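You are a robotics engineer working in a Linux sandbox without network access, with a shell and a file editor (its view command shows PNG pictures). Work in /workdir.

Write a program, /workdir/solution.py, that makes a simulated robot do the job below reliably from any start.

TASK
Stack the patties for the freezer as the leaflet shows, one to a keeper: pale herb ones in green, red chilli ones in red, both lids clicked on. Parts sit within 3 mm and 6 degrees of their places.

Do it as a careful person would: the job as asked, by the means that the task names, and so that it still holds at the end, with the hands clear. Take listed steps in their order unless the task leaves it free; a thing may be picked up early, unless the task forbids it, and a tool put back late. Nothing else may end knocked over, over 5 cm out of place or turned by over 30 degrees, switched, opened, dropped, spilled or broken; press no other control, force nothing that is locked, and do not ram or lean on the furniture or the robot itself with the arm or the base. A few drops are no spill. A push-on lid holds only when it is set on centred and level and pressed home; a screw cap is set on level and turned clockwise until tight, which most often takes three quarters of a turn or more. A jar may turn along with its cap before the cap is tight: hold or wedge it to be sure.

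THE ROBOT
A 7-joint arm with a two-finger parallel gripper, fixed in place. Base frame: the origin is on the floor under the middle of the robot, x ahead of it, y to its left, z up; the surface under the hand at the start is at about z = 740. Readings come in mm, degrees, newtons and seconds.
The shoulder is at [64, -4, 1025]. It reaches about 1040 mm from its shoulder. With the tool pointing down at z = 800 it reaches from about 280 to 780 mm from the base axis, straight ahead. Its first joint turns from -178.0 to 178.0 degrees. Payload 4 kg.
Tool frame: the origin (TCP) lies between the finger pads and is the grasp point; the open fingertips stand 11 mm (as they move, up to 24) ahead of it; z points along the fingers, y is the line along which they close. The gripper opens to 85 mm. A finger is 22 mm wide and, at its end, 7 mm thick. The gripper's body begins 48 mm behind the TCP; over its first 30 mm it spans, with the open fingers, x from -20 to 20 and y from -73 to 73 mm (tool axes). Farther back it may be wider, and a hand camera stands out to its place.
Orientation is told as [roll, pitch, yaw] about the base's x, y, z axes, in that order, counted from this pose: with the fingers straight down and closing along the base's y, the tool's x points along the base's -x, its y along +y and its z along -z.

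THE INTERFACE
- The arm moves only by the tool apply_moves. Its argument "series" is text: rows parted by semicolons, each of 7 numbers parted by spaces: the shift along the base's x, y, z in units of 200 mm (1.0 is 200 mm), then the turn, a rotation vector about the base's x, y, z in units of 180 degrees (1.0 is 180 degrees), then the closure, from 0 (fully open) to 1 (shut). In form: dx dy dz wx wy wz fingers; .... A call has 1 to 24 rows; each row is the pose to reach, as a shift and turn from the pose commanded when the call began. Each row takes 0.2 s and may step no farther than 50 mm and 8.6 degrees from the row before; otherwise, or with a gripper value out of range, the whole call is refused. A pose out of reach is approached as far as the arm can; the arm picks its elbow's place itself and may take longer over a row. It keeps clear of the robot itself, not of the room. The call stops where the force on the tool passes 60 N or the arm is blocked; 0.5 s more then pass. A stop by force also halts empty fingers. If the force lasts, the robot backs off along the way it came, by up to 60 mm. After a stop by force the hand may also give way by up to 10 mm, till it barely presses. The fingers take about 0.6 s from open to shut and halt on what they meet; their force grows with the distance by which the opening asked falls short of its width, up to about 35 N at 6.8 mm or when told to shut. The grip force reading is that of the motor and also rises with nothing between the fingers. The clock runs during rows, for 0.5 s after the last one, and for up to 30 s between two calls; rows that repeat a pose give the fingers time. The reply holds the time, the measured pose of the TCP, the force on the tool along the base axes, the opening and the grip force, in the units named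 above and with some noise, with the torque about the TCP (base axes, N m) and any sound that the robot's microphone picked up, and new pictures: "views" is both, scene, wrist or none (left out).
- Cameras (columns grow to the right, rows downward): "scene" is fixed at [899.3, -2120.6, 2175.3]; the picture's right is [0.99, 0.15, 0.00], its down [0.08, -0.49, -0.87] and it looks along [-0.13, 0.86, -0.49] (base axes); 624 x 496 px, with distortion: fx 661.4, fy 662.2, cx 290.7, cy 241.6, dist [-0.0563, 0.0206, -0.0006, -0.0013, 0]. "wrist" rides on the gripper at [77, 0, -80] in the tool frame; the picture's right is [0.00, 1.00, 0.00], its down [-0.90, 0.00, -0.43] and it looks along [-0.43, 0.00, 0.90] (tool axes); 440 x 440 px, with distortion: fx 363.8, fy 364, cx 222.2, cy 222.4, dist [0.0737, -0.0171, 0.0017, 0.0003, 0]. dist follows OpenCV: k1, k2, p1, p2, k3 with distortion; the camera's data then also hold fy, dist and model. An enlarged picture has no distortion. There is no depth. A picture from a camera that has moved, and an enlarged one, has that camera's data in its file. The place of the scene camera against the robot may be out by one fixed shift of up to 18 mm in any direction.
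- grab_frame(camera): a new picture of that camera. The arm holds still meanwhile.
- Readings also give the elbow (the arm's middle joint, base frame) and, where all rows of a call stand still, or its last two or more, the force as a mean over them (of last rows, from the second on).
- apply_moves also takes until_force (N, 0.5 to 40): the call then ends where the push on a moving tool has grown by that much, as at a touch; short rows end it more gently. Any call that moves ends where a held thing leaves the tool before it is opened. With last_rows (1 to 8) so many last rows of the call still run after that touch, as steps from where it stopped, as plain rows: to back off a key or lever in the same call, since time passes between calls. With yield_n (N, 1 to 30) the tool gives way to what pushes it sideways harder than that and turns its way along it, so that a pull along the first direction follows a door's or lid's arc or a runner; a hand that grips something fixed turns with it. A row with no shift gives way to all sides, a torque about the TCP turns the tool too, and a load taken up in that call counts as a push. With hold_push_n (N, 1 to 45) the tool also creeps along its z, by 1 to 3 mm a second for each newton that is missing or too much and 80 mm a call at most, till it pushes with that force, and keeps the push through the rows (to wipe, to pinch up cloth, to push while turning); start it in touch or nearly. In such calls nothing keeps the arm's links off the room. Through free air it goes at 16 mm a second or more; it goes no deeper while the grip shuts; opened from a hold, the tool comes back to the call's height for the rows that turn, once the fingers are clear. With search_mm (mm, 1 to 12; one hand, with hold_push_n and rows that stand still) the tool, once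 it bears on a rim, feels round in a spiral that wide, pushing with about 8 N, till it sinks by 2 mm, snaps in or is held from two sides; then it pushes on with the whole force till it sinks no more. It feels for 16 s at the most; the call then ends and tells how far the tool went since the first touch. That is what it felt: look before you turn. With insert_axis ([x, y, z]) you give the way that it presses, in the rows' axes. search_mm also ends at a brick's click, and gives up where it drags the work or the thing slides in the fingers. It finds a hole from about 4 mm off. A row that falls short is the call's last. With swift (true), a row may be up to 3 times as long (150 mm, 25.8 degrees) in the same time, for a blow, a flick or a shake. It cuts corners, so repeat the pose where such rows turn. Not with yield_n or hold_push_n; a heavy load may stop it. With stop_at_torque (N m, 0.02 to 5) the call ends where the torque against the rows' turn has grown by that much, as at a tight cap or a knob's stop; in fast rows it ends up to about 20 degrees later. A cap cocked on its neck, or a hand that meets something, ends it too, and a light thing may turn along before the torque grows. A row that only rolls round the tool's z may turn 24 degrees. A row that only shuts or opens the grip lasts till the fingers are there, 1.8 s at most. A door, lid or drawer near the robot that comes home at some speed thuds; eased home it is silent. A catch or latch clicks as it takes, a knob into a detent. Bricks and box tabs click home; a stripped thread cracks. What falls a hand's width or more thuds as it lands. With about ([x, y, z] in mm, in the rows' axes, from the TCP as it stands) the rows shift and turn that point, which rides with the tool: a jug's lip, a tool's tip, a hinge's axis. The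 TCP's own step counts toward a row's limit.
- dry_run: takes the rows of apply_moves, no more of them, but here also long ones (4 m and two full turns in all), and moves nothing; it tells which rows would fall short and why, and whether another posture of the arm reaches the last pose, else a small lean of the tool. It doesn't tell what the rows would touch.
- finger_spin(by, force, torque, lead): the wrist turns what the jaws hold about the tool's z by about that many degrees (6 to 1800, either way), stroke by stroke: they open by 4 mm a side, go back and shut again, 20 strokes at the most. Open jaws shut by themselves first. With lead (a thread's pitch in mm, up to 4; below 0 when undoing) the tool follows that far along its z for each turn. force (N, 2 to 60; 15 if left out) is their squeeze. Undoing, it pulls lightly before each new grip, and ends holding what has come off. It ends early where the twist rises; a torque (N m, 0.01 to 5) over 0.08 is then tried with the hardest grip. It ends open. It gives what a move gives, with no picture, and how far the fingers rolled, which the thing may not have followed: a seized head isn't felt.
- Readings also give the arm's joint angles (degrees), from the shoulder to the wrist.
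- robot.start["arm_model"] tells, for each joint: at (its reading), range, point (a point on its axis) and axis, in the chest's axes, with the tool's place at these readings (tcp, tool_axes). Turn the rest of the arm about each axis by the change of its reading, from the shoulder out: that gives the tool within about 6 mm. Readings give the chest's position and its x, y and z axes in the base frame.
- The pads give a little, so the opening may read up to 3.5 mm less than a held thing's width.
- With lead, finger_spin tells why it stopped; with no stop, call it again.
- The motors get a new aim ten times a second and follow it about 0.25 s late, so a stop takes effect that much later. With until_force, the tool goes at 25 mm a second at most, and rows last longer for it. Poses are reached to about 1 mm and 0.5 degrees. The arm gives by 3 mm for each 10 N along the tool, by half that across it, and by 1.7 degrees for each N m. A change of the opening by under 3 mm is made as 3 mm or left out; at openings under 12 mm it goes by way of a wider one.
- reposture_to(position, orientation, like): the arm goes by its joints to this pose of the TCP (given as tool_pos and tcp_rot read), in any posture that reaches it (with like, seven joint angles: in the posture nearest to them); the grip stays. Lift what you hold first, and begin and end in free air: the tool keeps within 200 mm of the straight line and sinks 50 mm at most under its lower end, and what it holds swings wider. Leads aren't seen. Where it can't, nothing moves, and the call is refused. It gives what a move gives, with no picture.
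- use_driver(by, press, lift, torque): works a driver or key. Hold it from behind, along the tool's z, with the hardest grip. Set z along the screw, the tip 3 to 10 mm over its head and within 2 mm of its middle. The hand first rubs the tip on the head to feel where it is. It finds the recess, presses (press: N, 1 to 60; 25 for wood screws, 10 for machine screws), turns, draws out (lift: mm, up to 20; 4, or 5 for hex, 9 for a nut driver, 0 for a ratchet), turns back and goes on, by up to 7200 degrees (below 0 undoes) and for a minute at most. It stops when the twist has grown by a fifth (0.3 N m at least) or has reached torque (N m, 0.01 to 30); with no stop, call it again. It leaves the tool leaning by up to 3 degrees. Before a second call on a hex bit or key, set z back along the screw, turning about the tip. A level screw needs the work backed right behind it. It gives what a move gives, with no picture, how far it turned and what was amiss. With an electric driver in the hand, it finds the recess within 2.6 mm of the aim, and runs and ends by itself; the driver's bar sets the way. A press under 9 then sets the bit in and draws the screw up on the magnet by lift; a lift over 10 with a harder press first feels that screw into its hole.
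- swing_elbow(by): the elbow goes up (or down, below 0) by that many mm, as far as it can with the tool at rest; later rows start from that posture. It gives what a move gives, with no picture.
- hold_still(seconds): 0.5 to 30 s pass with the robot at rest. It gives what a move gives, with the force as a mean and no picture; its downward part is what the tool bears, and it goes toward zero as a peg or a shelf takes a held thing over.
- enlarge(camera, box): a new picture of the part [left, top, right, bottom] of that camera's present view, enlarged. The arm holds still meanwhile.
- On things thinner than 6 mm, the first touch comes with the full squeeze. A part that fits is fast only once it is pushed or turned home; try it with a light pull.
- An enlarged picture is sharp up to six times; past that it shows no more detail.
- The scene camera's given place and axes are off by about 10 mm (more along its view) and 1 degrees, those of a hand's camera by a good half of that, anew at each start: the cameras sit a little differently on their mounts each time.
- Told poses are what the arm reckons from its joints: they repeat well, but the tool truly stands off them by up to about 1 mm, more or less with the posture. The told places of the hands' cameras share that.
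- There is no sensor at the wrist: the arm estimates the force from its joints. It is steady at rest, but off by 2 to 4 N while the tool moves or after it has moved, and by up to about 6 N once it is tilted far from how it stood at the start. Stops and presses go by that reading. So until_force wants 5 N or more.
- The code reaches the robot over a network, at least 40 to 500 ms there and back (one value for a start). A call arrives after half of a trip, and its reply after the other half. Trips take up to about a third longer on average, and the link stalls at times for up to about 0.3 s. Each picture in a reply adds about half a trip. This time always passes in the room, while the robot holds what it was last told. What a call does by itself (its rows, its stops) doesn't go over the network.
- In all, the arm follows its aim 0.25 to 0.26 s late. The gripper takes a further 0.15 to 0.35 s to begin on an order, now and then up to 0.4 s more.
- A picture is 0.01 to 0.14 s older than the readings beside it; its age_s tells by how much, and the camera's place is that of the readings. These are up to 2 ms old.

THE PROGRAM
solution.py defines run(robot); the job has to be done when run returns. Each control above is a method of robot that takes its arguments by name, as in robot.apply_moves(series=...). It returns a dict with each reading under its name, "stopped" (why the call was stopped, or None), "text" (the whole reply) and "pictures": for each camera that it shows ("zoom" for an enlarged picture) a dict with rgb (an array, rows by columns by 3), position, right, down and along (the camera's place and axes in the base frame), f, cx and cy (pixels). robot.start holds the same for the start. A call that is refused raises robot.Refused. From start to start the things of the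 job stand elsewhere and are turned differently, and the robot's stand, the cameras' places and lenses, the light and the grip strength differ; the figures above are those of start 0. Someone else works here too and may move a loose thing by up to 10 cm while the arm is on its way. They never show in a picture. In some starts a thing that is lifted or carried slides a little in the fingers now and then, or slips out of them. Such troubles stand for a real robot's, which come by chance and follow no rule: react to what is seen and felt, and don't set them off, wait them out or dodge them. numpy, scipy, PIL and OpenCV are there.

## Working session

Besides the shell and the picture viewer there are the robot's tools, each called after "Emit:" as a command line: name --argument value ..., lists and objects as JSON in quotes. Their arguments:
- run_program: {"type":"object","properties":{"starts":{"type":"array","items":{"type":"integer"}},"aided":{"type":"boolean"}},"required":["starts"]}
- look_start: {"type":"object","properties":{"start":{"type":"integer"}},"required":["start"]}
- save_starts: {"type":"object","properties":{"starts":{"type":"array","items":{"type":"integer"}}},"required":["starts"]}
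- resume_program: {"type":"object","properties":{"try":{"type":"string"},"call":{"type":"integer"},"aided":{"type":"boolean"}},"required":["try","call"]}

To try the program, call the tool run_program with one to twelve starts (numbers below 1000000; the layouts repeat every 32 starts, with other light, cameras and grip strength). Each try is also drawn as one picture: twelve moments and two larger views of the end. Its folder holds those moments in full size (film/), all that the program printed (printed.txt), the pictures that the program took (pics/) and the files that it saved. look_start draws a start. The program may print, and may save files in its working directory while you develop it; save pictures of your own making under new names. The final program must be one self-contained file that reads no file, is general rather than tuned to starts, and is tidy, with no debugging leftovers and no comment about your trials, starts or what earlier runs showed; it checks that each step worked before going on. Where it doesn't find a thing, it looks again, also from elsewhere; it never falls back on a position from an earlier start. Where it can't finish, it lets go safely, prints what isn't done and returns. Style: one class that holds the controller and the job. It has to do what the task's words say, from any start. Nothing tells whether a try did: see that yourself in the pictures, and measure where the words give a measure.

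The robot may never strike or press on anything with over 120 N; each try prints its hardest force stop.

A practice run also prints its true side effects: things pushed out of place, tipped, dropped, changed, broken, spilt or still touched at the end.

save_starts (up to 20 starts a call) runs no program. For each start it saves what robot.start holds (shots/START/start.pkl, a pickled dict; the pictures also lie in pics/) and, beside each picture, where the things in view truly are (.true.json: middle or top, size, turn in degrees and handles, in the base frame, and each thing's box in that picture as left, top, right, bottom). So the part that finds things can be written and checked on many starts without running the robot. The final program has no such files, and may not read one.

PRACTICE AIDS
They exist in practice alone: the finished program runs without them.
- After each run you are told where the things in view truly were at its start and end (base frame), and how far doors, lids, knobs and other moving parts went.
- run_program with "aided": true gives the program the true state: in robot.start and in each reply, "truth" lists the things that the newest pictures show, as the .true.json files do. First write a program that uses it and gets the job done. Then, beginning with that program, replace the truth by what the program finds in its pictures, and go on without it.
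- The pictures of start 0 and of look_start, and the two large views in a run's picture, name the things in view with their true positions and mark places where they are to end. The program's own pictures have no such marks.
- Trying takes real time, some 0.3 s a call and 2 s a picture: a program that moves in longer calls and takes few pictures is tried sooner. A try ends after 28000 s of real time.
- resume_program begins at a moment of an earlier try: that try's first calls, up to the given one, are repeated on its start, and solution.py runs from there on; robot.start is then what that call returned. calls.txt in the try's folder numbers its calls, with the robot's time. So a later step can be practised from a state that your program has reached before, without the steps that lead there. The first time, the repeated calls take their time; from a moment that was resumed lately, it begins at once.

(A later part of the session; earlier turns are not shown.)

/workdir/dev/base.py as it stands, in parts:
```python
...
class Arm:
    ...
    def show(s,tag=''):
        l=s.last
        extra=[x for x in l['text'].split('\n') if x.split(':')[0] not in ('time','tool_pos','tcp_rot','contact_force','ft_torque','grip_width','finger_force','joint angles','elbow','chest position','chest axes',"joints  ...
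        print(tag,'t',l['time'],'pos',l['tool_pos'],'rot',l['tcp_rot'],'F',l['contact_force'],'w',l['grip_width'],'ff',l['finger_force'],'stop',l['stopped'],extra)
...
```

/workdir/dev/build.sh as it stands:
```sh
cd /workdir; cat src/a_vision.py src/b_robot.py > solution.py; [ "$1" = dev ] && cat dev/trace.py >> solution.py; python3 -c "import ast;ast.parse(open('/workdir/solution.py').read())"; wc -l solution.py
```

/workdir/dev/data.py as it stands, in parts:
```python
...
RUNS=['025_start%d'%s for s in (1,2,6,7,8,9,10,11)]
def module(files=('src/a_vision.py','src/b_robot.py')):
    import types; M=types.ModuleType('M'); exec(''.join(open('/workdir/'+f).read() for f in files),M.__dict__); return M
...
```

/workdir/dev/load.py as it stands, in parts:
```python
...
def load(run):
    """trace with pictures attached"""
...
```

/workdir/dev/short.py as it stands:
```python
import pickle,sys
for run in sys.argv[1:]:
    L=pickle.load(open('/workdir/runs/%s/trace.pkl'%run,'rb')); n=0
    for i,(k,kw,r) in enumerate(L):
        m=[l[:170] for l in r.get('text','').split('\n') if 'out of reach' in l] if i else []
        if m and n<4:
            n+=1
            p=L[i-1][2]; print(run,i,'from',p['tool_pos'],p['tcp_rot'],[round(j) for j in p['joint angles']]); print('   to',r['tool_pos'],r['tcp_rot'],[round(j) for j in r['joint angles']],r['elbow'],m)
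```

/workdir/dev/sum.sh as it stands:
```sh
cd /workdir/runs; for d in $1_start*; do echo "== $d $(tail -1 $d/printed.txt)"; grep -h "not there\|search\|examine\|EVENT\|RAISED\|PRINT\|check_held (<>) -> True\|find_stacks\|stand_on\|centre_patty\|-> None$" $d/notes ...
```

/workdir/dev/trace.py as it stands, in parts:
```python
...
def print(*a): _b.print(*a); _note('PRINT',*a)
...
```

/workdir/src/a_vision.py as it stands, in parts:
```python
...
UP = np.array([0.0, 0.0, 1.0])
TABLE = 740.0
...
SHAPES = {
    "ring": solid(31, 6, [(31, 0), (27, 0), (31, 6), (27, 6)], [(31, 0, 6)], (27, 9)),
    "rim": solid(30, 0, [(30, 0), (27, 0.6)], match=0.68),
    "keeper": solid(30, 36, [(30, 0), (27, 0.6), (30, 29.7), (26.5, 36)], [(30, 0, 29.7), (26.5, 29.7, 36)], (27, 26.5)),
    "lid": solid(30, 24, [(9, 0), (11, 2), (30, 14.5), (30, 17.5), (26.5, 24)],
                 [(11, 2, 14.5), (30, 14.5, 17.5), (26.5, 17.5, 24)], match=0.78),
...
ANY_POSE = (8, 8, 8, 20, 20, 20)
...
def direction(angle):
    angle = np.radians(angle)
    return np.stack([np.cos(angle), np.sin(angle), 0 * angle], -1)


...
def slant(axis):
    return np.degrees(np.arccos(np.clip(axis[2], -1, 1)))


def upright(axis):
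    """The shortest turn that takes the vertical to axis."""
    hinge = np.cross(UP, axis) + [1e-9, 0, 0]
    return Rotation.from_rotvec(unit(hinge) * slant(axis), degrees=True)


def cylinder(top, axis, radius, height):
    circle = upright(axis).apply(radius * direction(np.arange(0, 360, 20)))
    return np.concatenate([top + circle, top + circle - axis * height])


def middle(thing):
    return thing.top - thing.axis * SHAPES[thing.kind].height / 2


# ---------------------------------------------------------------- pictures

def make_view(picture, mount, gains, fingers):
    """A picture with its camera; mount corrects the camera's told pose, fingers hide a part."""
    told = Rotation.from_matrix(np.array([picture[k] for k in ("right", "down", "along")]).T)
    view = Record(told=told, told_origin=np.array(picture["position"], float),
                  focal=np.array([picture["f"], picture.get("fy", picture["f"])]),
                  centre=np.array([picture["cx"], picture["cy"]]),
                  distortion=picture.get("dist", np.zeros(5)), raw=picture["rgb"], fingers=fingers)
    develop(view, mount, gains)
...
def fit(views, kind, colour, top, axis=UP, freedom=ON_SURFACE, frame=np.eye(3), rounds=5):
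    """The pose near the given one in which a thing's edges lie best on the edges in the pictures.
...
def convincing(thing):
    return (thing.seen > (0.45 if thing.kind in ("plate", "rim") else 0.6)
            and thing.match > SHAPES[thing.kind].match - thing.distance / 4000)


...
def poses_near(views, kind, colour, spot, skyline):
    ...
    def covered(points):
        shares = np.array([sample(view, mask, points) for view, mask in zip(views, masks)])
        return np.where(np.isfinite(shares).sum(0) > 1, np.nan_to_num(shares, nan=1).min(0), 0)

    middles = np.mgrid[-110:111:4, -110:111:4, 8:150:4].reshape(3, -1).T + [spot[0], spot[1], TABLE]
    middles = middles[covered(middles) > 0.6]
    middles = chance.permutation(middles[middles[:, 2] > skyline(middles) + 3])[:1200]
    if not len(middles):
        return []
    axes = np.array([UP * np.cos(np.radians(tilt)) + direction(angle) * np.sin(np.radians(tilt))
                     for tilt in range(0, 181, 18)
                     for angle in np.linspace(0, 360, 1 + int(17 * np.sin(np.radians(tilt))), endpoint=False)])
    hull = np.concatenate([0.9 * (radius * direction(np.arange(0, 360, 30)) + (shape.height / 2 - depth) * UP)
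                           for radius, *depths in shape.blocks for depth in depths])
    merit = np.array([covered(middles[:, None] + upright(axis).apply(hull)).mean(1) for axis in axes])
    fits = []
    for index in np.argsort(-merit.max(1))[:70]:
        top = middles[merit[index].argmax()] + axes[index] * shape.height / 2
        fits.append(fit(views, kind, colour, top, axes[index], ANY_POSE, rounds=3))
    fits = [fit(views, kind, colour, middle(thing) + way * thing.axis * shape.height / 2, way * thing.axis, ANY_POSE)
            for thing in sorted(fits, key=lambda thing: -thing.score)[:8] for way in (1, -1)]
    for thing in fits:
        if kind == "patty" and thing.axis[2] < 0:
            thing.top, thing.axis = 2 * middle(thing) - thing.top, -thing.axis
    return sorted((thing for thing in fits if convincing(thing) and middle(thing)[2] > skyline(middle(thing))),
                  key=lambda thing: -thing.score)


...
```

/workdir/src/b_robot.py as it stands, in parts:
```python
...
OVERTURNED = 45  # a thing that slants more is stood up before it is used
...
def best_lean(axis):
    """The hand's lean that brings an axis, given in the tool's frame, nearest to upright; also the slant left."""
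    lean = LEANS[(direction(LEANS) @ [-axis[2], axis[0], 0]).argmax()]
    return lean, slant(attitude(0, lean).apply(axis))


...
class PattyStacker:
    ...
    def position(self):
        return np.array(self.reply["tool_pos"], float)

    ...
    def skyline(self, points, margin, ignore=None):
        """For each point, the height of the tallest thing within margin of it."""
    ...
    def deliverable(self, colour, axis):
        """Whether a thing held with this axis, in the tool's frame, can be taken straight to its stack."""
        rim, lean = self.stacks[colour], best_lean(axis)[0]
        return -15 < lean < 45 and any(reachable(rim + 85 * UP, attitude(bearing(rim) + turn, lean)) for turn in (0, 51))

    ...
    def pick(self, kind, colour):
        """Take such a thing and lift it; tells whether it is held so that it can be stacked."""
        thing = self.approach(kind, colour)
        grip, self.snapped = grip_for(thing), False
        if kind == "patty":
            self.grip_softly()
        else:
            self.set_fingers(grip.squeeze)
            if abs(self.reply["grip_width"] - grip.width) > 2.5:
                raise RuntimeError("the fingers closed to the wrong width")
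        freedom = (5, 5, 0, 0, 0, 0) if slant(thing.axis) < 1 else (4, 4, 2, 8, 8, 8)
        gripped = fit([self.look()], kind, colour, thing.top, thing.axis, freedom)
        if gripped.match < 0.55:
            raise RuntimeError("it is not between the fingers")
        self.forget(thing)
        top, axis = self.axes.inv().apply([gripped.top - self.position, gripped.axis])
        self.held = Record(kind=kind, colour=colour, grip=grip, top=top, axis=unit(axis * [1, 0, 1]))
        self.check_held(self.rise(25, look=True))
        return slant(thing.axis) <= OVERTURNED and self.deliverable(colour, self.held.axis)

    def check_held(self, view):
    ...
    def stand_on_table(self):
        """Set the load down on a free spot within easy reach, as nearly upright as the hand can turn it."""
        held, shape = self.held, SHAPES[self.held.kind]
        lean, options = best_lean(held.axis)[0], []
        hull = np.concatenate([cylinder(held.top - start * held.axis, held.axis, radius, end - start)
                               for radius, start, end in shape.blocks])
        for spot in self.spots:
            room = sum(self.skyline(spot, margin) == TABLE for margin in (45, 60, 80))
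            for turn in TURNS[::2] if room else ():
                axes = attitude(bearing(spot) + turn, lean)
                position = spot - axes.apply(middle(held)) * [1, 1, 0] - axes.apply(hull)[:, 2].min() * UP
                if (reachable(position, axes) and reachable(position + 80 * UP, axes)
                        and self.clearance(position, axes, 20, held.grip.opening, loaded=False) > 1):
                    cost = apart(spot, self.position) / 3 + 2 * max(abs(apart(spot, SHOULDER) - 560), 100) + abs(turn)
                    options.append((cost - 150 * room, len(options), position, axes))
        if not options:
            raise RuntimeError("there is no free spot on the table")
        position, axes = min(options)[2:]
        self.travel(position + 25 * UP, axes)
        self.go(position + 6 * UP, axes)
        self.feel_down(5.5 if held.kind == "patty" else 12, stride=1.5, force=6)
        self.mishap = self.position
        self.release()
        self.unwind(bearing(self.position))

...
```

View /tmp/s.png

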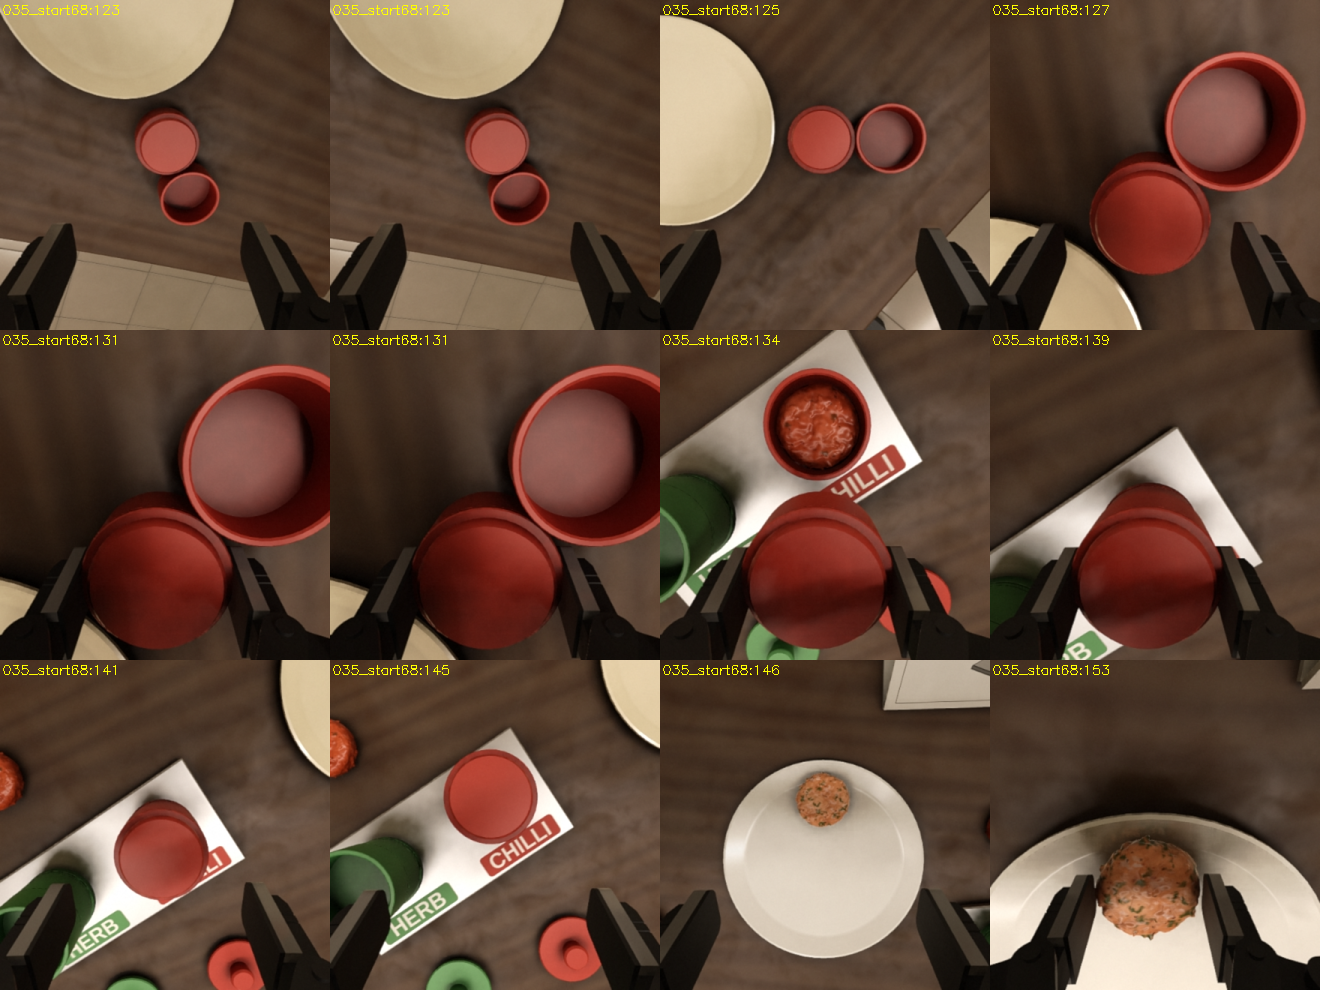

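```bash
cd /workdir && python3 - <<'E'
p='src/a_vision.py'; s=open(p).read()
s=s.replace('''def middle(thing):
    return thing.top - thing.axis * SHAPES[thing.kind].height / 2
''','''def middle(thing):
    return thing.top - thing.axis * SHAPES[thing.kind].height / 2


def hull(thing):
    return np.concatenate([cylinder(thing.top - start * thing.axis, thing.axis, radius, end - start)
                           for radius, start, end in SHAPES[thing.kind].blocks])


def sunk(thing):
    """How deep a thing in this pose would reach into the table."""
    return max(TABLE - hull(thing)[:, 2].min(), 0)
''')
s=s.replace('''    hull = np.concatenate([0.9 * (radius * direction(np.arange(0, 360, 30)) + (shape.height / 2 - depth) * UP)
                           for radius, *depths in shape.blocks for depth in depths])
    merit = np.array([covered(middles[:, None] + upright(axis).apply(hull)).mean(1) for axis in axes])
''','''    core = np.concatenate([0.9 * (radius * direction(np.arange(0, 360, 30)) + (shape.height / 2 - depth) * UP)
                           for radius, *depths in shape.blocks for depth in depths])
    merit = np.array([covered(middles[:, None] + upright(axis).apply(core)).mean(1) for axis in axes])
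''')
s=s.replace('''    fits = [fit(views, kind, colour, middle(thing) + way * thing.axis * shape.height / 2, way * thing.axis, ANY_POSE)
''','''    fits = [fit(views, kind, colour, middle(thing) + sunk(thing) * UP + way * thing.axis * shape.height / 2,
                way * thing.axis, ANY_POSE)
''')
s=s.replace('''    return sorted((thing for thing in fits if convincing(thing) and middle(thing)[2] > skyline(middle(thing))),
                  key=lambda thing: -thing.score)
''','''    fits = [thing for thing in fits if sunk(thing) < 3.5 and middle(thing)[2] > skyline(middle(thing))]
    return sorted(filter(convincing, fits), key=lambda thing: -thing.score)
''')
open(p,'w').write(s)
p='src/b_robot.py'; s=open(p).read()
s=s.replace('''        held, shape = self.held, SHAPES[self.held.kind]
        lean, options = best_lean(held.axis)[0], []
        hull = np.concatenate([cylinder(held.top - start * held.axis, held.axis, radius, end - start)
                               for radius, start, end in shape.blocks])
''','''        held, options = self.held, []
        lean, outline = best_lean(held.axis)[0], hull(held)
''').replace("axes.apply(hull)[:, 2]","axes.apply(outline)[:, 2]")
open(p,'w').write(s)
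E
cat dev/t26.py; cat dev/t27.py
```

```text
from data import *
import warnings,time; warnings.simplefilter('ignore')
M=module(); globals().update({k:v for k,v in M.__dict__.items() if not k.startswith('__')})
run,i,kind,col='032_start36',414,'keeper','red'; spot=np.array([607.,197,870])
L=[x for x in views(M,[run]) if x[1]<=i][-3:]; V=[x[4]() for x in L]; log=load(run)
P=PattyStacker(Record(start=log[0][2])); P.stacks=[r['held'] for _,_,r in log[:i] if 'held' in r][-1]['stacks']
print([ (t['centre'],t['tilt']) for t in L[-1][2]['truth'] if t['name']=='red keeper'])
M.convincing=lambda t:True; P.things=[Record(kind='lid',colour='red',axis=UP,top=np.array([537.,95,764]))]
F=poses_near(V,kind,col,spot,lambda p:P.skyline(p,int(sys.argv[1])))
for f in F[:6]: print(middle(f).round(1),f.axis.round(2),round(slant(f.axis)),round(f.match,2),round(f.seen,2),round(f.score,3),round(f.distance))
cv2.imwrite('/tmp/s.png',np.hstack([draw(M,v,F[:1],None,1) for v in V]))
from data import *
import warnings,time; warnings.simplefilter('ignore')
from multiprocessing import Pool
M=module(); globals().update({k:v for k,v in M.__dict__.items() if not k.startswith('__')})
def job(a):
    run,i,n=a; m=re.match(r'examine \((\[.*?\]),(\w+),(\w+)',n); spot=np.array(eval(m[1])); kind,col=m[2],m[3]
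    L=[x for x in views(M,[run]) if x[1]<=i][-3:]; V=[x[4]() for x in L]; log=load(run)
    P=PattyStacker(Record(start=log[0][2])); P.stacks=[r['held'] for _,_,r in log[:i] if 'held' in r][-1]['stacks']
    truth={(t['name'],tuple(t['centre'])):t for x in L for t in x[2]['truth']}.values()
    T=[t for t in truth if t['name']==name(kind,col) and apart(t['centre'],spot)<120 and (t['tilt'] or all(apart(t['centre'],s)>8 for s in P.stacks.values()))]
    for t in truth:
        if t['name']=='patty plate': P.plates.append(Record(top=np.array([*t['centre'][:2],753.])))
        for k in GRIPS:
            for c in COLOURS:
                if t['name']==name(k,c) and not any(t is x for x in T): P.things.append(Record(kind=k,colour=c,axis=UP,top=np.array(t['centre'])+UP*SHAPES[k].height/2))
    s='%s %d %s truth %s'%(run,i,kind,sorted({(tuple(t['centre']),t['tilt']) for t in T}))
    for mg in (-8,8):
        F=poses_near(V,kind,col,spot,lambda p:P.skyline(p,mg))
        s+='\n    %d: '%mg+(''.join('%s t%.0f m%.2f sc%.2f'%(middle(f).round(1),slant(f.axis),f.match,f.score) for f in F[:1]))
    print(s,flush=True)
J=[(d[14:],int(l.split()[0]),l[12:].strip()) for a in ('029','032_start36','032_start38') for d in sorted(glob.glob('/workdir/runs/%s*'%a)) for l in [l for l in open(d+'/notes.txt') if ' examine ' in l][:10 if a!='029' else 4]]
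Pool(2).map(job,J,1)
```

```bash
cd /workdir/dev && sed -e "s/for mg in (-8,8):/for mg in (-8,):/" -e "s/'\\\\n    %d: '%mg/'  => '/" -e "s/for a in ('029','032_start36','032_start38')/for a in ('034','035','032_start38','029')/" t27.py > t30.py && OMP_NUM_THREADS=1 python3 t30.py 2>&1 | cut -c1-230
```

```text
034_start70 139 keeper truth []  => [716.   37.3 757.4] t180 m0.75 sc0.52
034_start70 167 keeper truth []  => [539.4 143.3 757.2] t179 m0.77 sc0.55
034_start70 187 keeper truth [((541.0, 138.0, 770.0), 90)]  => [542.1 137.8 769.5] t90 m0.92 sc0.62
034_start70 393 lid truth [((529.0, 371.0, 859.0), 15)]  => [529.2 371.7 858.3] t16 m0.85 sc0.52
034_start72 232 keeper truth [((842.0, -49.0, 758.0), 180)]  => [841.8 -49.4 757.9] t179 m0.82 sc0.59
034_start72 239 keeper truth [((842.0, -49.0, 758.0), 180)]  => [841.8 -49.4 757.7] t179 m0.84 sc0.58
034_start72 259 keeper truth [((578.0, -19.0, 770.0), 90)]  => [577.4 -19.3 769.7] t90 m0.97 sc0.68
034_start72 440 lid truth [((563.0, 338.0, 857.0), 11)]  => [562.3 337.8 858.7] t9 m0.82 sc0.50
035_start68 124 keeper truth []  => [ 791.2 -119.3  758.2] t0 m0.92 sc0.62
035_start71 278 lid truth [((557.0, 287.0, 859.0), 14)]  => [555.1 287.1 858.3] t14 m0.88 sc0.53
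035_start73 275 lid truth [((422.0, 393.0, 857.0), 12)]  => [423.1 391.3 859.9] t6 m0.87 sc0.55
032_start38 39 keeper truth [((497.0, 165.0, 770.0), 90)]  => [497.2 165.2 769.3] t90 m0.90 sc0.54
032_start38 96 keeper truth [((497.0, 165.0, 770.0), 90)]  => [496.8 165.2 770.2] t90 m0.97 sc0.66
032_start38 167 patty truth [((969.0, 259.0, 749.0), 0)]  => [969.5 259.1 749.9] t5 m1.00 sc0.64
032_start38 318 patty truth []  => 
032_start38 322 patty truth [((528.0, 116.0, 749.0), 0)]  => [528.1 116.7 749.5] t3 m1.00 sc0.57
032_start38 231 keeper truth [((493.0, 433.0, 770.0), 90)]  => [493.6 433.3 768.7] t90 m0.92 sc0.58
032_start38 414 keeper truth [((559.0, 264.0, 781.0), 93)]  => [559.6 264.  780.2] t93 m0.93 sc0.67
029_start15 34 keeper truth [((538.0, 423.0, 776.0), 0)]  => [539.  423.2 776.2] t0 m0.95 sc0.70
029_start15 125 patty truth [((552.0, 409.0, 787.0), 90)]  => [552.2 409.3 788.1] t88 m0.97 sc0.49
029_start34 32 keeper truth [((425.0, 410.0, 776.0), 0)]  => [424.7 410.5 775.5] t0 m0.93 sc0.69
029_start34 164 keeper truth [((492.0, 301.0, 806.0), 0)]  => [492.2 300.7 805.7] t0 m0.96 sc0.68
029_start34 215 patty truth [((422.0, 416.0, 828.0), 0), ((441.0, 396.0, 770.0), 180)]  => [422.2 415.4 827.6] t9 m1.00 sc0.57
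029_start34 175 keeper truth [((492.0, 301.0, 806.0), 0)]  => [491.9 300.6 805.3] t0 m0.96 sc0.69
029_start45 32 keeper truth [((467.0, 133.0, 776.0), 0)]  => [467.7 133.4 775.7] t0 m0.91 sc0.66
029_start45 164 keeper truth [((439.0, 3.0, 806.0), 0)]  => [440.1   3.3 805.9] t0 m0.97 sc0.69
029_start45 171 keeper truth [((439.0, 3.0, 806.0), 0)]  => [440.3   3.2 806. ] t0 m0.97 sc0.70
029_start45 178 keeper truth [((439.0, 3.0, 806.0), 0)]  => [440.2   3.2 805.9] t0 m0.97 sc0.70
```

```bash
cd /workdir && python3 - <<'E'
p='src/b_robot.py'; s=open(p).read()
old='''        return slant(thing.axis) <= OVERTURNED and self.deliverable(colour, self.held.axis)
'''
new='''        tolerated = 4 if kind == "lid" else OVERTURNED  # the fingers do not level a lid by its knob
        return slant(thing.axis) <= tolerated and self.deliverable(colour, self.held.axis)
'''
assert old in s
open(p,'w').write(s.replace(old,new))
import pickle,glob
for f in sorted(glob.glob('shots/*/start.pkl')):
    d=pickle.load(open(f,'rb')); print(f,d['chest position'],d['chest axes'][0],d['tool_pos'],d['tcp_rot'])
E
cp src/a_vision.py dev/a_vision_v3.py; cp src/b_robot.py dev/b_robot_v3.py; sh dev/build.sh dev
```

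```text
shots/0/start.pkl [-0.0, -0.1, 1024.9] [1.0, 0.0, 0.0] [410.2, 342.8, 1011.1] [0.1, 0.0, 0.1]
shots/1/start.pkl [-0.1, 0.0, 1024.9] [1.0, 0.0, 0.0] [197.4, 480.8, 982.0] [0.1, 0.1, -0.2]
shots/10/start.pkl [-0.2, -0.1, 1024.8] [1.0, 0.0, 0.0] [523.9, -143.9, 994.9] [0.0, 0.1, 0.0]
shots/100/start.pkl [0.1, 0.0, 1024.9] [1.0, 0.0, 0.0] [415.7, 196.8, 1069.0] [0.0, 0.0, 0.0]
shots/101/start.pkl [0.1, -0.1, 1025.0] [1.0, 0.0, 0.0] [448.5, -100.5, 1086.3] [0.0, 0.1, 0.0]
shots/102/start.pkl [0.1, 0.0, 1024.9] [1.0, 0.0, 0.0] [458.9, -29.2, 1048.5] [0.0, 0.0, -0.1]
shots/103/start.pkl [-0.0, 0.1, 1024.6] [1.0, 0.0, 0.0] [473.0, 84.4, 1020.5] [0.1, 0.0, -0.1]
shots/104/start.pkl [-0.1, -0.0, 1024.8] [1.0, 0.0, 0.0] [314.4, 335.5, 1066.0] [0.0, 0.0, 0.0]
shots/105/start.pkl [0.1, -0.2, 1024.6] [1.0, 0.0, 0.0] [468.8, 269.2, 991.8] [0.0, -0.1, -0.1]
shots/106/start.pkl [-0.1, 0.1, 1025.0] [1.0, 0.0004, 0.0] [459.2, 25.1, 1030.0] [0.0, 0.0, 0.0]
shots/107/start.pkl [-0.0, -0.2, 1024.9] [1.0, 0.0, 0.0] [386.0, 180.2, 1028.1] [0.0, 0.1, 0.0]
shots/108/start.pkl [-0.0, 0.2, 1024.8] [1.0, 0.0, 0.0] [458.8, -25.3, 1030.4] [0.0, 0.1, 0.1]
shots/109/start.pkl [-0.2, 0.0, 1024.8] [1.0, 0.0004, 0.0] [497.2, -169.3, 993.4] [0.0, 0.0, 0.1]
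shots/11/start.pkl [-0.0, 0.0, 1024.8] [1.0, 0.0, 0.0] [450.5, 304.6, 1059.6] [0.0, 0.1, 0.0]
shots/110/start.pkl [-0.2, -0.0, 1024.9] [1.0, 0.0, 0.0] [356.1, 342.9, 1005.3] [0.1, -0.1, 0.0]
shots/111/start.pkl [-0.0, -0.1, 1024.8] [1.0, 0.0, 0.0] [350.3, 297.5, 1040.9] [0.1, 0.0, -0.1]
shots/12/start.pkl [-0.1, 0.0, 1024.7] [1.0, 0.0, 0.0] [111.0, 445.9, 1044.7] [-0.1, 0.0, 0.0]
shots/13/start.pkl [0.0, 0.0, 1024.9] [1.0, 0.0004, 0.0] [415.7, 251.2, 1083.6] [0.0, 0.0, 0.0]
shots/14/start.pkl [0.1, 0.1, 1024.8] [1.0, 0.0, 0.0] [459.4, -3.9, 1017.4] [0.0, 0.0, -0.1]
shots/15/start.pkl [-0.0, -0.1, 1024.6] [1.0, 0.0, 0.0] [380.5, 262.2, 1068.0] [0.0, 0.0, 0.0]
shots/2/start.pkl [0.1, -0.1, 1024.8] [1.0, 0.0, 0.0] [341.7, 308.0, 1080.3] [0.0, 0.0, 0.0]
shots/3/start.pkl [0.2, 0.2, 1024.9] [1.0, 0.0004, 0.0] [452.8, 199.4, 1010.5] [0.0, 0.0, 0.0]
shots/4/start.pkl [0.1, -0.1, 1024.7] [1.0, 0.0, 0.0] [356.7, 235.3, 992.9] [0.0, 0.0, 0.0]
shots/5/start.pkl [0.0, -0.0, 1024.7] [1.0, 0.0, 0.0] [335.5, 314.2, 1042.5] [0.0, 0.1, 0.0]
shots/6/start.pkl [0.1, -0.0, 1024.8] [1.0, 0.0, 0.0] [146.3, 393.7, 1059.6] [0.0, 0.0, 0.0]
shots/64/start.pkl [-0.1, 0.2, 1024.9] [1.0, 0.0, 0.0] [521.6, -151.8, 1003.4] [0.0, 0.0, 0.0]
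shots/65/start.pkl [0.0, -0.0, 1024.6] [1.0, 0.0, 0.0] [289.6, 356.8, 1074.6] [0.0, -0.1, 0.0]
shots/66/start.pkl [-0.1, -0.0, 1024.8] [1.0, 0.0, 0.0] [213.1, 383.1, 1028.2] [0.0, 0.0, 0.0]
shots/67/start.pkl [0.1, -0.0, 1024.7] [1.0, 0.0004, 0.0] [527.8, 129.3, 1082.2] [0.1, 0.1, 0.1]
shots/68/start.pkl [0.1, 0.0, 1024.9] [1.0, 0.0, 0.0] [455.2, -62.7, 1085.1] [-0.1, 0.1, 0.0]
shots/69/start.pkl [0.2, -0.0, 1024.9] [1.0, 0.0, 0.0] [377.9, 261.3, 1028.6] [0.0, 0.0, 0.0]
shots/7/start.pkl [-0.0, -0.1, 1024.8] [1.0, 0.0, 0.0] [538.1, -11.1, 1030.3] [0.0, 0.0, 0.0]
shots/70/start.pkl [-0.1, 0.1, 1024.7] [1.0, 0.0, 0.0] [457.8, 46.0, 1056.6] [0.0, 0.0, 0.0]
shots/71/start.pkl [0.3, -0.1, 1024.8] [1.0, 0.0, 0.0] [503.2, 243.5, 1014.5] [0.0, 0.1, 0.1]
shots/72/start.pkl [0.1, 0.0, 1024.9] [1.0, 0.0, 0.0] [445.9, 173.1, 1061.5] [0.0, 0.0, 0.0]
shots/73/start.pkl [-0.1, 0.1, 1024.9] [1.0, 0.0, 0.0] [430.4, 157.3, 981.6] [0.0, -0.1, -0.1]
shots/74/start.pkl [0.1, -0.1, 1024.9] [1.0, 0.0004, 0.0] [232.2, -431.8, 1027.0] [0.1, 0.0, 0.0]
shots/75/start.pkl [-0.1, -0.1, 1024.8] [1.0, 0.0, 0.0] [385.5, 259.5, 1057.4] [0.0, 0.0, 0.0]
shots/76/start.pkl [-0.1, -0.1, 1024.7] [1.0, 0.0, 0.0] [434.4, 84.6, 1087.2] [0.0, 0.1, 0.0]
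shots/77/start.pkl [-0.0, 0.1, 1024.7] [1.0, 0.0004, 0.0] [276.4, 411.1, 1044.3] [0.1, 0.0, 0.1]
shots/78/start.pkl [0.1, -0.1, 1024.7] [1.0, 0.0, 0.0] [376.9, 263.0, 1030.8] [0.0, 0.0, 0.1]
shots/79/start.pkl [0.0, 0.1, 1024.9] [1.0, 0.0, 0.0] [342.8, 277.0, 1028.9] [0.0, 0.1, -0.1]
shots/8/start.pkl [0.1, -0.0, 1024.9] [1.0, 0.0, 0.0] [472.6, -3.0, 1081.2] [0.1, -0.1, 0.1]
shots/9/start.pkl [0.1, 0.0, 1024.9] [1.0, 0.0, 0.0] [73.8, 453.7, 1011.6] [0.0, 0.0, 0.0]
shots/96/start.pkl [0.1, 0.0, 1024.6] [1.0, 0.0, 0.0] [418.6, 189.4, 1086.9] [0.0, 0.0, 0.0]
shots/97/start.pkl [0.0, -0.0, 1024.8] [1.0, 0.0, 0.0] [459.4, -13.7, 1042.6] [0.0, 0.1, 0.0]
shots/98/start.pkl [0.0, -0.1, 1024.9] [1.0, 0.0, 0.0] [394.0, 221.7, 1069.8] [0.0, 0.0, -0.1]
shots/99/start.pkl [-0.1, -0.1, 1024.8] [1.0, 0.0004, 0.0] [444.1, -118.2, 1075.8] [0.0, 0.0, 0.0]
1303 solution.py
```

Emit:
run_program --starts '[75,76,78,99,101,104,106,109]' --aided true

```text
start 75: the program ran to its end; ended at 640 s after 276 calls; force stops 0; side effects: none; picture: runs/036_start75/film.png
truly, at the start (base frame, mm): keeper holder middle [565.0, 304.0, 749.0], turned -44.0 degrees; green keeper middle [350.0, 326.0, 758.0], turned -84.0 degrees; herb patty middle [242.0, 644.0, 749.0], turned 35.0 degrees; green keeper middle [285.0, 423.0, 758.0], turned 141.0 degrees; herb patty middle [318.0, 687.0, 749.0], turned -49.0 degrees; green keeper middle [233.0, 513.0, 758.0], turned 130.0 degrees; herb patty middle [117.0, 544.0, 749.0], turned 155.0 degrees; red keeper middle [733.0, -56.0, 758.0], turned -110.0 degrees; chilli patty middle [600.0, 429.0, 749.0], turned -150.0 degrees; red keeper middle [671.0, 41.0, 758.0], turned 38.0 degrees; chilli patty middle [878.0, 279.0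, 749.0], turned -172.0 degrees; red keeper middle [929.0, 70.0, 758.0], turned 85.0 degrees; chilli patty middle [544.0, 123.0, 749.0], turned 162.0 degrees; green lid middle [429.0, 263.0, 752.0], turned -32.0 degrees; red lid middle [454.0, 171.0, 752.0], turned -45.0 degrees; patty plate middle [403.0, 559.0, 747.0], turned 135.0 degrees
truly, at the end (base frame, mm): keeper holder middle [565.0, 304.0, 749.0], turned -44.0 degrees; green keeper middle [531.0, 348.0, 770.0], turned -97.0 degrees; green keeper middle [532.0, 349.0, 800.0], turned 115.0 degrees; green keeper middle [532.0, 349.0, 830.0], turned 95.0 degrees; red keeper middle [611.0, 272.0, 800.0], turned -78.0 degrees; red keeper middle [610.0, 271.0, 770.0], turned 60.0 degrees; red keeper middle [611.0, 272.0, 830.0], turned 107.0 degrees; green lid middle [532.0, 349.0, 854.0], turned 3.0 degrees; red lid middle [611.0, 272.0, 854.0], turned -42.0 degrees
Both stacks are filled and closed.

start 76: the program ran to its end; ended at 574 s after 289 calls; force stops 0; side effects: none; picture: runs/036_start76/film.png
truly, at the start (base frame, mm): keeper holder middle [552.0, 377.0, 749.0], turned -34.0 degrees; green keeper middle [332.0, 403.0, 758.0], turned 135.0 degrees; herb patty middle [127.0, 468.0, 749.0], turned -33.0 degrees; green keeper middle [220.0, 527.0, 758.0], turned -23.0 degrees; herb patty middle [304.0, 757.0, 749.0], turned -96.0 degrees; green keeper middle [244.0, 675.0, 758.0], turned 161.0 degrees; herb patty middle [349.0, 565.0, 755.0], turned -168.0 degrees; red keeper middle [510.0, 157.0, 758.0], turned -127.0 degrees; chilli patty middle [857.0, 259.0, 749.0], turned 156.0 degrees; red keeper middle [712.0, 13.0, 758.0], turned 29.0 degrees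; chilli patty middle [602.0, 191.0, 749.0], turned 93.0 degrees; red keeper middle [652.0, 104.0, 758.0], turned -155.0 degrees; chilli patty middle [850.0, 112.0, 749.0], turned -120.0 degrees; green lid middle [371.0, 318.0, 752.0], turned 108.0 degrees; red lid middle [459.0, 273.0, 752.0], turned 117.0 degrees
truly, at the end (base frame, mm): keeper holder middle [552.0, 377.0, 749.0], turned -34.0 degrees; green keeper middle [511.0, 414.0, 770.0], turned 122.0 degrees; green keeper middle [512.0, 415.0, 800.0], turned -54.0 degrees; green keeper middle [512.0, 415.0, 830.0], turned 129.0 degrees; red keeper middle [603.0, 353.0, 770.0], turned -113.0 degrees; red keeper middle [604.0, 351.0, 830.0], turned 60.0 degrees; red keeper middle [604.0, 352.0, 800.0], turned -132.0 degrees; green lid middle [512.0, 415.0, 854.0], turned 105.0 degrees; red lid middle [604.0, 351.0, 854.0], turned 116.0 degrees
Both stacks are filled and closed.

start 78: the program ran to its end; ended at 557 s after 276 calls; force stops 0; side effects: none; picture: runs/036_start78/film.png
truly, at the start (base frame, mm): keeper holder middle [551.0, 237.0, 749.0], turned -45.0 degrees; green keeper middle [334.0, 196.0, 758.0], turned -60.0 degrees; herb patty middle [416.0, 356.0, 755.0], turned -168.0 degrees; green keeper middle [288.0, 288.0, 758.0], turned -113.0 degrees; herb patty middle [591.0, 362.0, 749.0], turned -142.0 degrees; green keeper middle [168.0, 458.0, 758.0], turned 112.0 degrees; herb patty middle [367.0, 570.0, 749.0], turned 116.0 degrees; red keeper middle [703.0, 242.0, 758.0], turned -71.0 degrees; chilli patty middle [888.0, 190.0, 749.0], turned -110.0 degrees; red keeper middle [638.0, -85.0, 758.0], turned -56.0 degrees; chilli patty middle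 [682.0, -164.0, 749.0], turned -164.0 degrees; red keeper middle [824.0, -130.0, 758.0], turned -51.0 degrees; chilli patty middle [777.0, 76.0, 754.0], turned 108.0 degrees; green lid middle [458.0, 149.0, 752.0], turned -166.0 degrees; red lid middle [535.0, 76.0, 752.0], turned 19.0 degrees; patty plate middle [413.0, 413.0, 747.0], turned 134.0 degrees
truly, at the end (base frame, mm): keeper holder middle [551.0, 237.0, 749.0], turned -45.0 degrees; green keeper middle [518.0, 282.0, 770.0], turned -64.0 degrees; green keeper middle [518.0, 283.0, 800.0], turned -133.0 degrees; green keeper middle [518.0, 284.0, 830.0], turned 67.0 degrees; red keeper middle [595.0, 204.0, 770.0], turned -54.0 degrees; red keeper middle [595.0, 205.0, 800.0], turned -28.0 degrees; red keeper middle [596.0, 206.0, 830.0], turned -19.0 degrees; green lid middle [518.0, 284.0, 854.0], turned -154.0 degrees; red lid middle [596.0, 206.0, 854.0], turned 30.0 degrees
Both stacks are filled and closed.

start 99: the program ran to its end; ended at 574 s after 265 calls; force stops 0; side effects: none; picture: runs/036_start99/film.png
truly, at the start (base frame, mm): keeper holder middle [493.0, -50.0, 749.0], turned -90.0 degrees; green keeper middle [375.0, 11.0, 758.0], turned 151.0 degrees; herb patty middle [342.0, 155.0, 749.0], turned 176.0 degrees; green keeper middle [602.0, 39.0, 758.0], turned 3.0 degrees; herb patty middle [568.0, 379.0, 749.0], turned 85.0 degrees; green keeper middle [342.0, 313.0, 758.0], turned 151.0 degrees; herb patty middle [656.0, 237.0, 749.0], turned -156.0 degrees; red keeper middle [358.0, -189.0, 758.0], turned -126.0 degrees; chilli patty middle [288.0, -413.0, 749.0], turned -170.0 degrees; red keeper middle [329.0, -291.0, 758.0],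 turned 94.0 degrees; chilli patty middle [597.0, -46.0, 749.0], turned -16.0 degrees; red keeper middle [382.0, -376.0, 758.0], turned 101.0 degrees; chilli patty middle [396.0, -489.0, 749.0], turned -162.0 degrees; green lid middle [328.0, -81.0, 752.0], turned 98.0 degrees; red lid middle [613.0, -165.0, 752.0], turned 172.0 degrees; patty plate middle [530.0, -310.0, 747.0], turned 90.0 degrees
truly, at the end (base frame, mm): keeper holder middle [493.0, -50.0, 749.0], turned -90.0 degrees; green keeper middle [502.0, 5.0, 800.0], turned 149.0 degrees; green keeper middle [501.0, 5.0, 770.0], turned 32.0 degrees; green keeper middle [502.0, 5.0, 830.0], turned 103.0 degrees; red keeper middle [501.0, -105.0, 770.0], turned -107.0 degrees; red keeper middle [501.0, -106.0, 800.0], turned 128.0 degrees; red keeper middle [501.0, -106.0, 830.0], turned 136.0 degrees; green lid middle [502.0, 5.0, 854.0], turned 115.0 degrees; red lid middle [501.0, -106.0, 854.0], turned 175.0 degrees; patty plate middle [530.0, -310.0, 747.0], turned 90.0 degrees
Both stacks are filled and closed.

start 101: the program ran to its end; ended at 579 s after 267 calls; force stops 0; side effects: none; picture: runs/036_start101/film.png
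truly, at the start (base frame, mm): keeper holder middle [624.0, 305.0, 749.0], turned 135.0 degrees; green keeper middle [443.0, 341.0, 758.0], turned -142.0 degrees; herb patty middle [498.0, 525.0, 754.0], turned 131.0 degrees; green keeper middle [380.0, 277.0, 758.0], turned 53.0 degrees; herb patty middle [415.0, 634.0, 749.0], turned 29.0 degrees; green keeper middle [344.0, 374.0, 758.0], turned 114.0 degrees; herb patty middle [284.0, 561.0, 749.0], turned -143.0 degrees; red keeper middle [617.0, 78.0, 758.0], turned 159.0 degrees; chilli patty middle [797.0, 281.0, 749.0], turned 130.0 degrees; red keeper middle [909.0, -82.0, 758.0], turned -118.0 degrees; chilli patty middle [955.0, 26.0, 749.0], turned 58.0 degrees; red keeper middle [779.0, -43.0, 758.0], turned 143.0 degrees; chilli patty middle [710.0, 7.0, 749.0], turned 133.0 degrees; green lid middle [469.0, 216.0, 752.0], turned 112.0 degrees; red lid middle [567.0, 153.0, 752.0], turned -131.0 degrees
truly, at the end (base frame, mm): keeper holder middle [624.0, 305.0, 749.0], turned 135.0 degrees; green keeper middle [659.0, 262.0, 770.0], turned -160.0 degrees; green keeper middle [659.0, 263.0, 800.0], turned 35.0 degrees; green keeper middle [659.0, 263.0, 830.0], turned 85.0 degrees; red keeper middle [581.0, 339.0, 770.0], turned -176.0 degrees; red keeper middle [581.0, 339.0, 830.0], turned -78.0 degrees; red keeper middle [581.0, 339.0, 800.0], turned 180.0 degrees; green lid middle [659.0, 263.0, 854.0], turned 108.0 degrees; red lid middle [581.0, 339.0, 854.0], turned -115.0 degrees
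Both stacks are filled and closed.

start 104: the program ran to its end; ended at 660 s after 273 calls; force stops 0; side effects: none; picture: runs/036_start104/film.png
truly, at the start (base frame, mm): keeper holder middle [593.0, 288.0, 749.0], turned -51.0 degrees; green keeper middle [378.0, 257.0, 758.0], turned 128.0 degrees; herb patty middle [391.0, 551.0, 754.0], turned 160.0 degrees; green keeper middle [328.0, 335.0, 758.0], turned -121.0 degrees; herb patty middle [548.0, 473.0, 749.0], turned -151.0 degrees; green keeper middle [203.0, 408.0, 758.0], turned -35.0 degrees; herb patty middle [257.0, 463.0, 749.0], turned 45.0 degrees; red keeper middle [627.0, 20.0, 758.0], turned 41.0 degrees; chilli patty middle [500.0, 76.0, 749.0], turned 168.0 degrees; red keeper middle [664.0, -111.0, 758.0], turned -42.0 degrees; chilli patty middle [919.0, 147.0, 749.0], turned 35.0 degrees; red keeper middle [715.0, -41.0, 758.0], turned 131.0 degrees; chilli patty middle [927.0, 38.0, 749.0], turned 99.0 degrees; green lid middle [475.0, 221.0, 752.0], turned 86.0 degrees; red lid middle [582.0, 131.0, 752.0], turned -133.0 degrees; patty plate middle [399.0, 526.0, 747.0], turned 140.0 degrees
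truly, at the end (base frame, mm): keeper holder middle [593.0, 288.0, 749.0], turned -51.0 degrees; green keeper middle [564.0, 336.0, 770.0], turned 123.0 degrees; green keeper middle [564.0, 337.0, 800.0], turned -139.0 degrees; green keeper middle [564.0, 337.0, 830.0], turned -72.0 degrees; red keeper middle [634.0, 251.0, 770.0], turned 62.0 degrees; red keeper middle [635.0, 251.0, 830.0], turned -8.0 degrees; red keeper middle [635.0, 251.0, 800.0], turned 158.0 degrees; green lid middle [564.0, 337.0, 854.0], turned 92.0 degrees; red lid middle [635.0, 251.0, 854.0], turned -124.0 degrees
Both stacks are filled and closed.

start 106: the program ran to its end; ended at 718 s after 351 calls; force stops 0; side effects: none; picture: runs/036_start106/film.png
truly, at the start (base frame, mm): keeper holder middle [469.0, -176.0, 749.0], turned -88.0 degrees; green keeper middle [385.0, -12.0, 758.0], turned 84.0 degrees; herb patty middle [371.0, 251.0, 749.0], turned 3.0 degrees; green keeper middle [328.0, 78.0, 758.0], turned -57.0 degrees; herb patty middle [610.0, 139.0, 756.0], turned -52.0 degrees; green keeper middle [294.0, -21.0, 758.0], turned 0.0 degrees; herb patty middle [592.0, -19.0, 749.0], turned -72.0 degrees; red keeper middle [331.0, -297.0, 758.0], turned 16.0 degrees; chilli patty middle [615.0, -125.0, 749.0], turned -93.0 degrees; red keeper middle [365.0, -398.0, 758.0], turned 73.0 degrees; chilli patty middle [468.0, -578.0, 749.0], turned 21.0 degrees; red keeper middle [365.0, -511.0, 758.0], turned -37.0 degrees; chilli patty middle [485.0, -417.0, 754.0], turned -63.0 degrees; green lid middle [333.0, -99.0, 752.0], turned 86.0 degrees; red lid middle [320.0, -186.0, 752.0], turned -64.0 degrees; patty plate middle [553.0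, 154.0, 747.0], turned 82.0 degrees
truly, at the end (base frame, mm): keeper holder middle [469.0, -176.0, 749.0], turned -88.0 degrees; green keeper middle [475.0, -122.0, 770.0], turned 70.0 degrees; green keeper middle [476.0, -121.0, 830.0], turned -91.0 degrees; green keeper middle [476.0, -121.0, 800.0], turned -11.0 degrees; red keeper middle [479.0, -231.0, 770.0], turned 31.0 degrees; red keeper middle [480.0, -231.0, 800.0], turned 96.0 degrees; red keeper middle [480.0, -230.0, 830.0], turned -7.0 degrees; green lid middle [476.0, -121.0, 854.0], turned 107.0 degrees; red lid middle [480.0, -230.0, 854.0], turned -57.0 degrees; patty plate middle [522.0, -398.0, 747.0], turned 88.0 degrees
herb patty: it slipped out of the fingers
Both stacks are filled and closed.

start 109: the program ran to its end; ended at 530 s after 265 calls; force stops 0; side effects: none; picture: runs/036_start109/film.png
truly, at the start (base frame, mm): keeper holder middle [461.0, 60.0, 749.0], turned -94.0 degrees; green keeper middle [573.0, 102.0, 758.0], turned 79.0 degrees; herb patty middle [608.0, 467.0, 749.0], turned -165.0 degrees; green keeper middle [371.0, 322.0, 758.0], turned -59.0 degrees; herb patty middle [531.0, 292.0, 754.0], turned 39.0 degrees; green keeper middle [407.0, 472.0, 758.0], turned -81.0 degrees; herb patty middle [487.0, 504.0, 749.0], turned -77.0 degrees; red keeper middle [325.0, -106.0, 758.0], turned 69.0 degrees; red keeper middle [621.0, 2.0, 758.0], turned 20.0 degrees; chilli patty middle [490.0, -227.0, 754.0], turned -132.0 degrees; red keeper middle [363.0, -225.0, 758.0], turned -163.0 degrees; chilli patty middle [687.0, -292.0, 749.0], turned -147.0 degrees; green lid middle [382.0, 230.0, 752.0], turned 169.0 degrees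; red lid middle [337.0, 42.0, 752.0], turned -129.0 degrees; patty plate middle [518.0, -205.0, 747.0], turned 90.0 degrees; leaflet middle [807.0, 115.0, 873.0], turned -85.0 degrees
truly, at the end (base frame, mm): keeper holder middle [461.0, 60.0, 749.0], turned -94.0 degrees; green keeper middle [473.0, 115.0, 770.0], turned 83.0 degrees; green keeper middle [474.0, 115.0, 800.0], turned -89.0 degrees; green keeper middle [474.0, 115.0, 830.0], turned -119.0 degrees; red keeper middle [465.0, 3.0, 800.0], turned 91.0 degrees; red keeper middle [464.0, 4.0, 770.0], turned 20.0 degrees; red keeper middle [465.0, 3.0, 830.0], turned -125.0 degrees; green lid middle [474.0, 115.0, 854.0], turned 148.0 degrees; red lid middle [465.0, 3.0, 854.0], turned -154.0 degrees; patty plate middle [518.0, -205.0, 747.0], turned 90.0 degrees
Both stacks are filled and closed.
```

```bash
cd /workdir && sh dev/sum.sh 036 220 30; cd dev; python3 short.py $(cd ../runs; ls -d 036*)
```

```text
== 036_start101 Both stacks are filled and closed.
== 036_start104 Both stacks are filled and closed.
== 036_start106 Both stacks are filled and closed.
  52 t  153 EVENT stopped in row 1: the held thing left the tool; the commanded pose is now the measured one [] [592.8, -18.8, 768.9] [-2.8, -1.8, 1.4]
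 150 t  334 EVENT stopped in row 4: the held thing left the tool; the commanded pose is now the measured one [] [476.5, -120.7, 866.4] [-0.8, -0.6, -0.2]
 150 t  334 PRINT herb patty: it slipped out of the fingers
 157 t  354 search ('patty', 'green') calls 1 <green patty [369.7, 250.3, 759.0] tilt0 m1.00 s1.00> <green patty [409.7, -47.5, 759.0] tilt0 m1.00 s1.00>
 180 t  403 EVENT stopped in row 1: the held thing left the tool; the commanded pose is now the measured one [] [485.2, -416.9, 773.9] [-1.5, 0.1, 2.4]
== 036_start109 Both stacks are filled and closed.
== 036_start75 Both stacks are filled and closed.
  68 t  194 search ('patty', 'red') calls 1 <red patty [542.8, 121.7, 759.0] tilt0 m1.00 s1.00> <red patty [879.7, 277.5, 759.0] tilt0 m1.00 s1.00> <red patty [654.0, 450.5, 759.0] tilt0 m1.00 s1.00>
== 036_start76 Both stacks are filled and closed.
== 036_start78 Both stacks are filled and closed.
== 036_start99 Both stacks are filled and closed.
```

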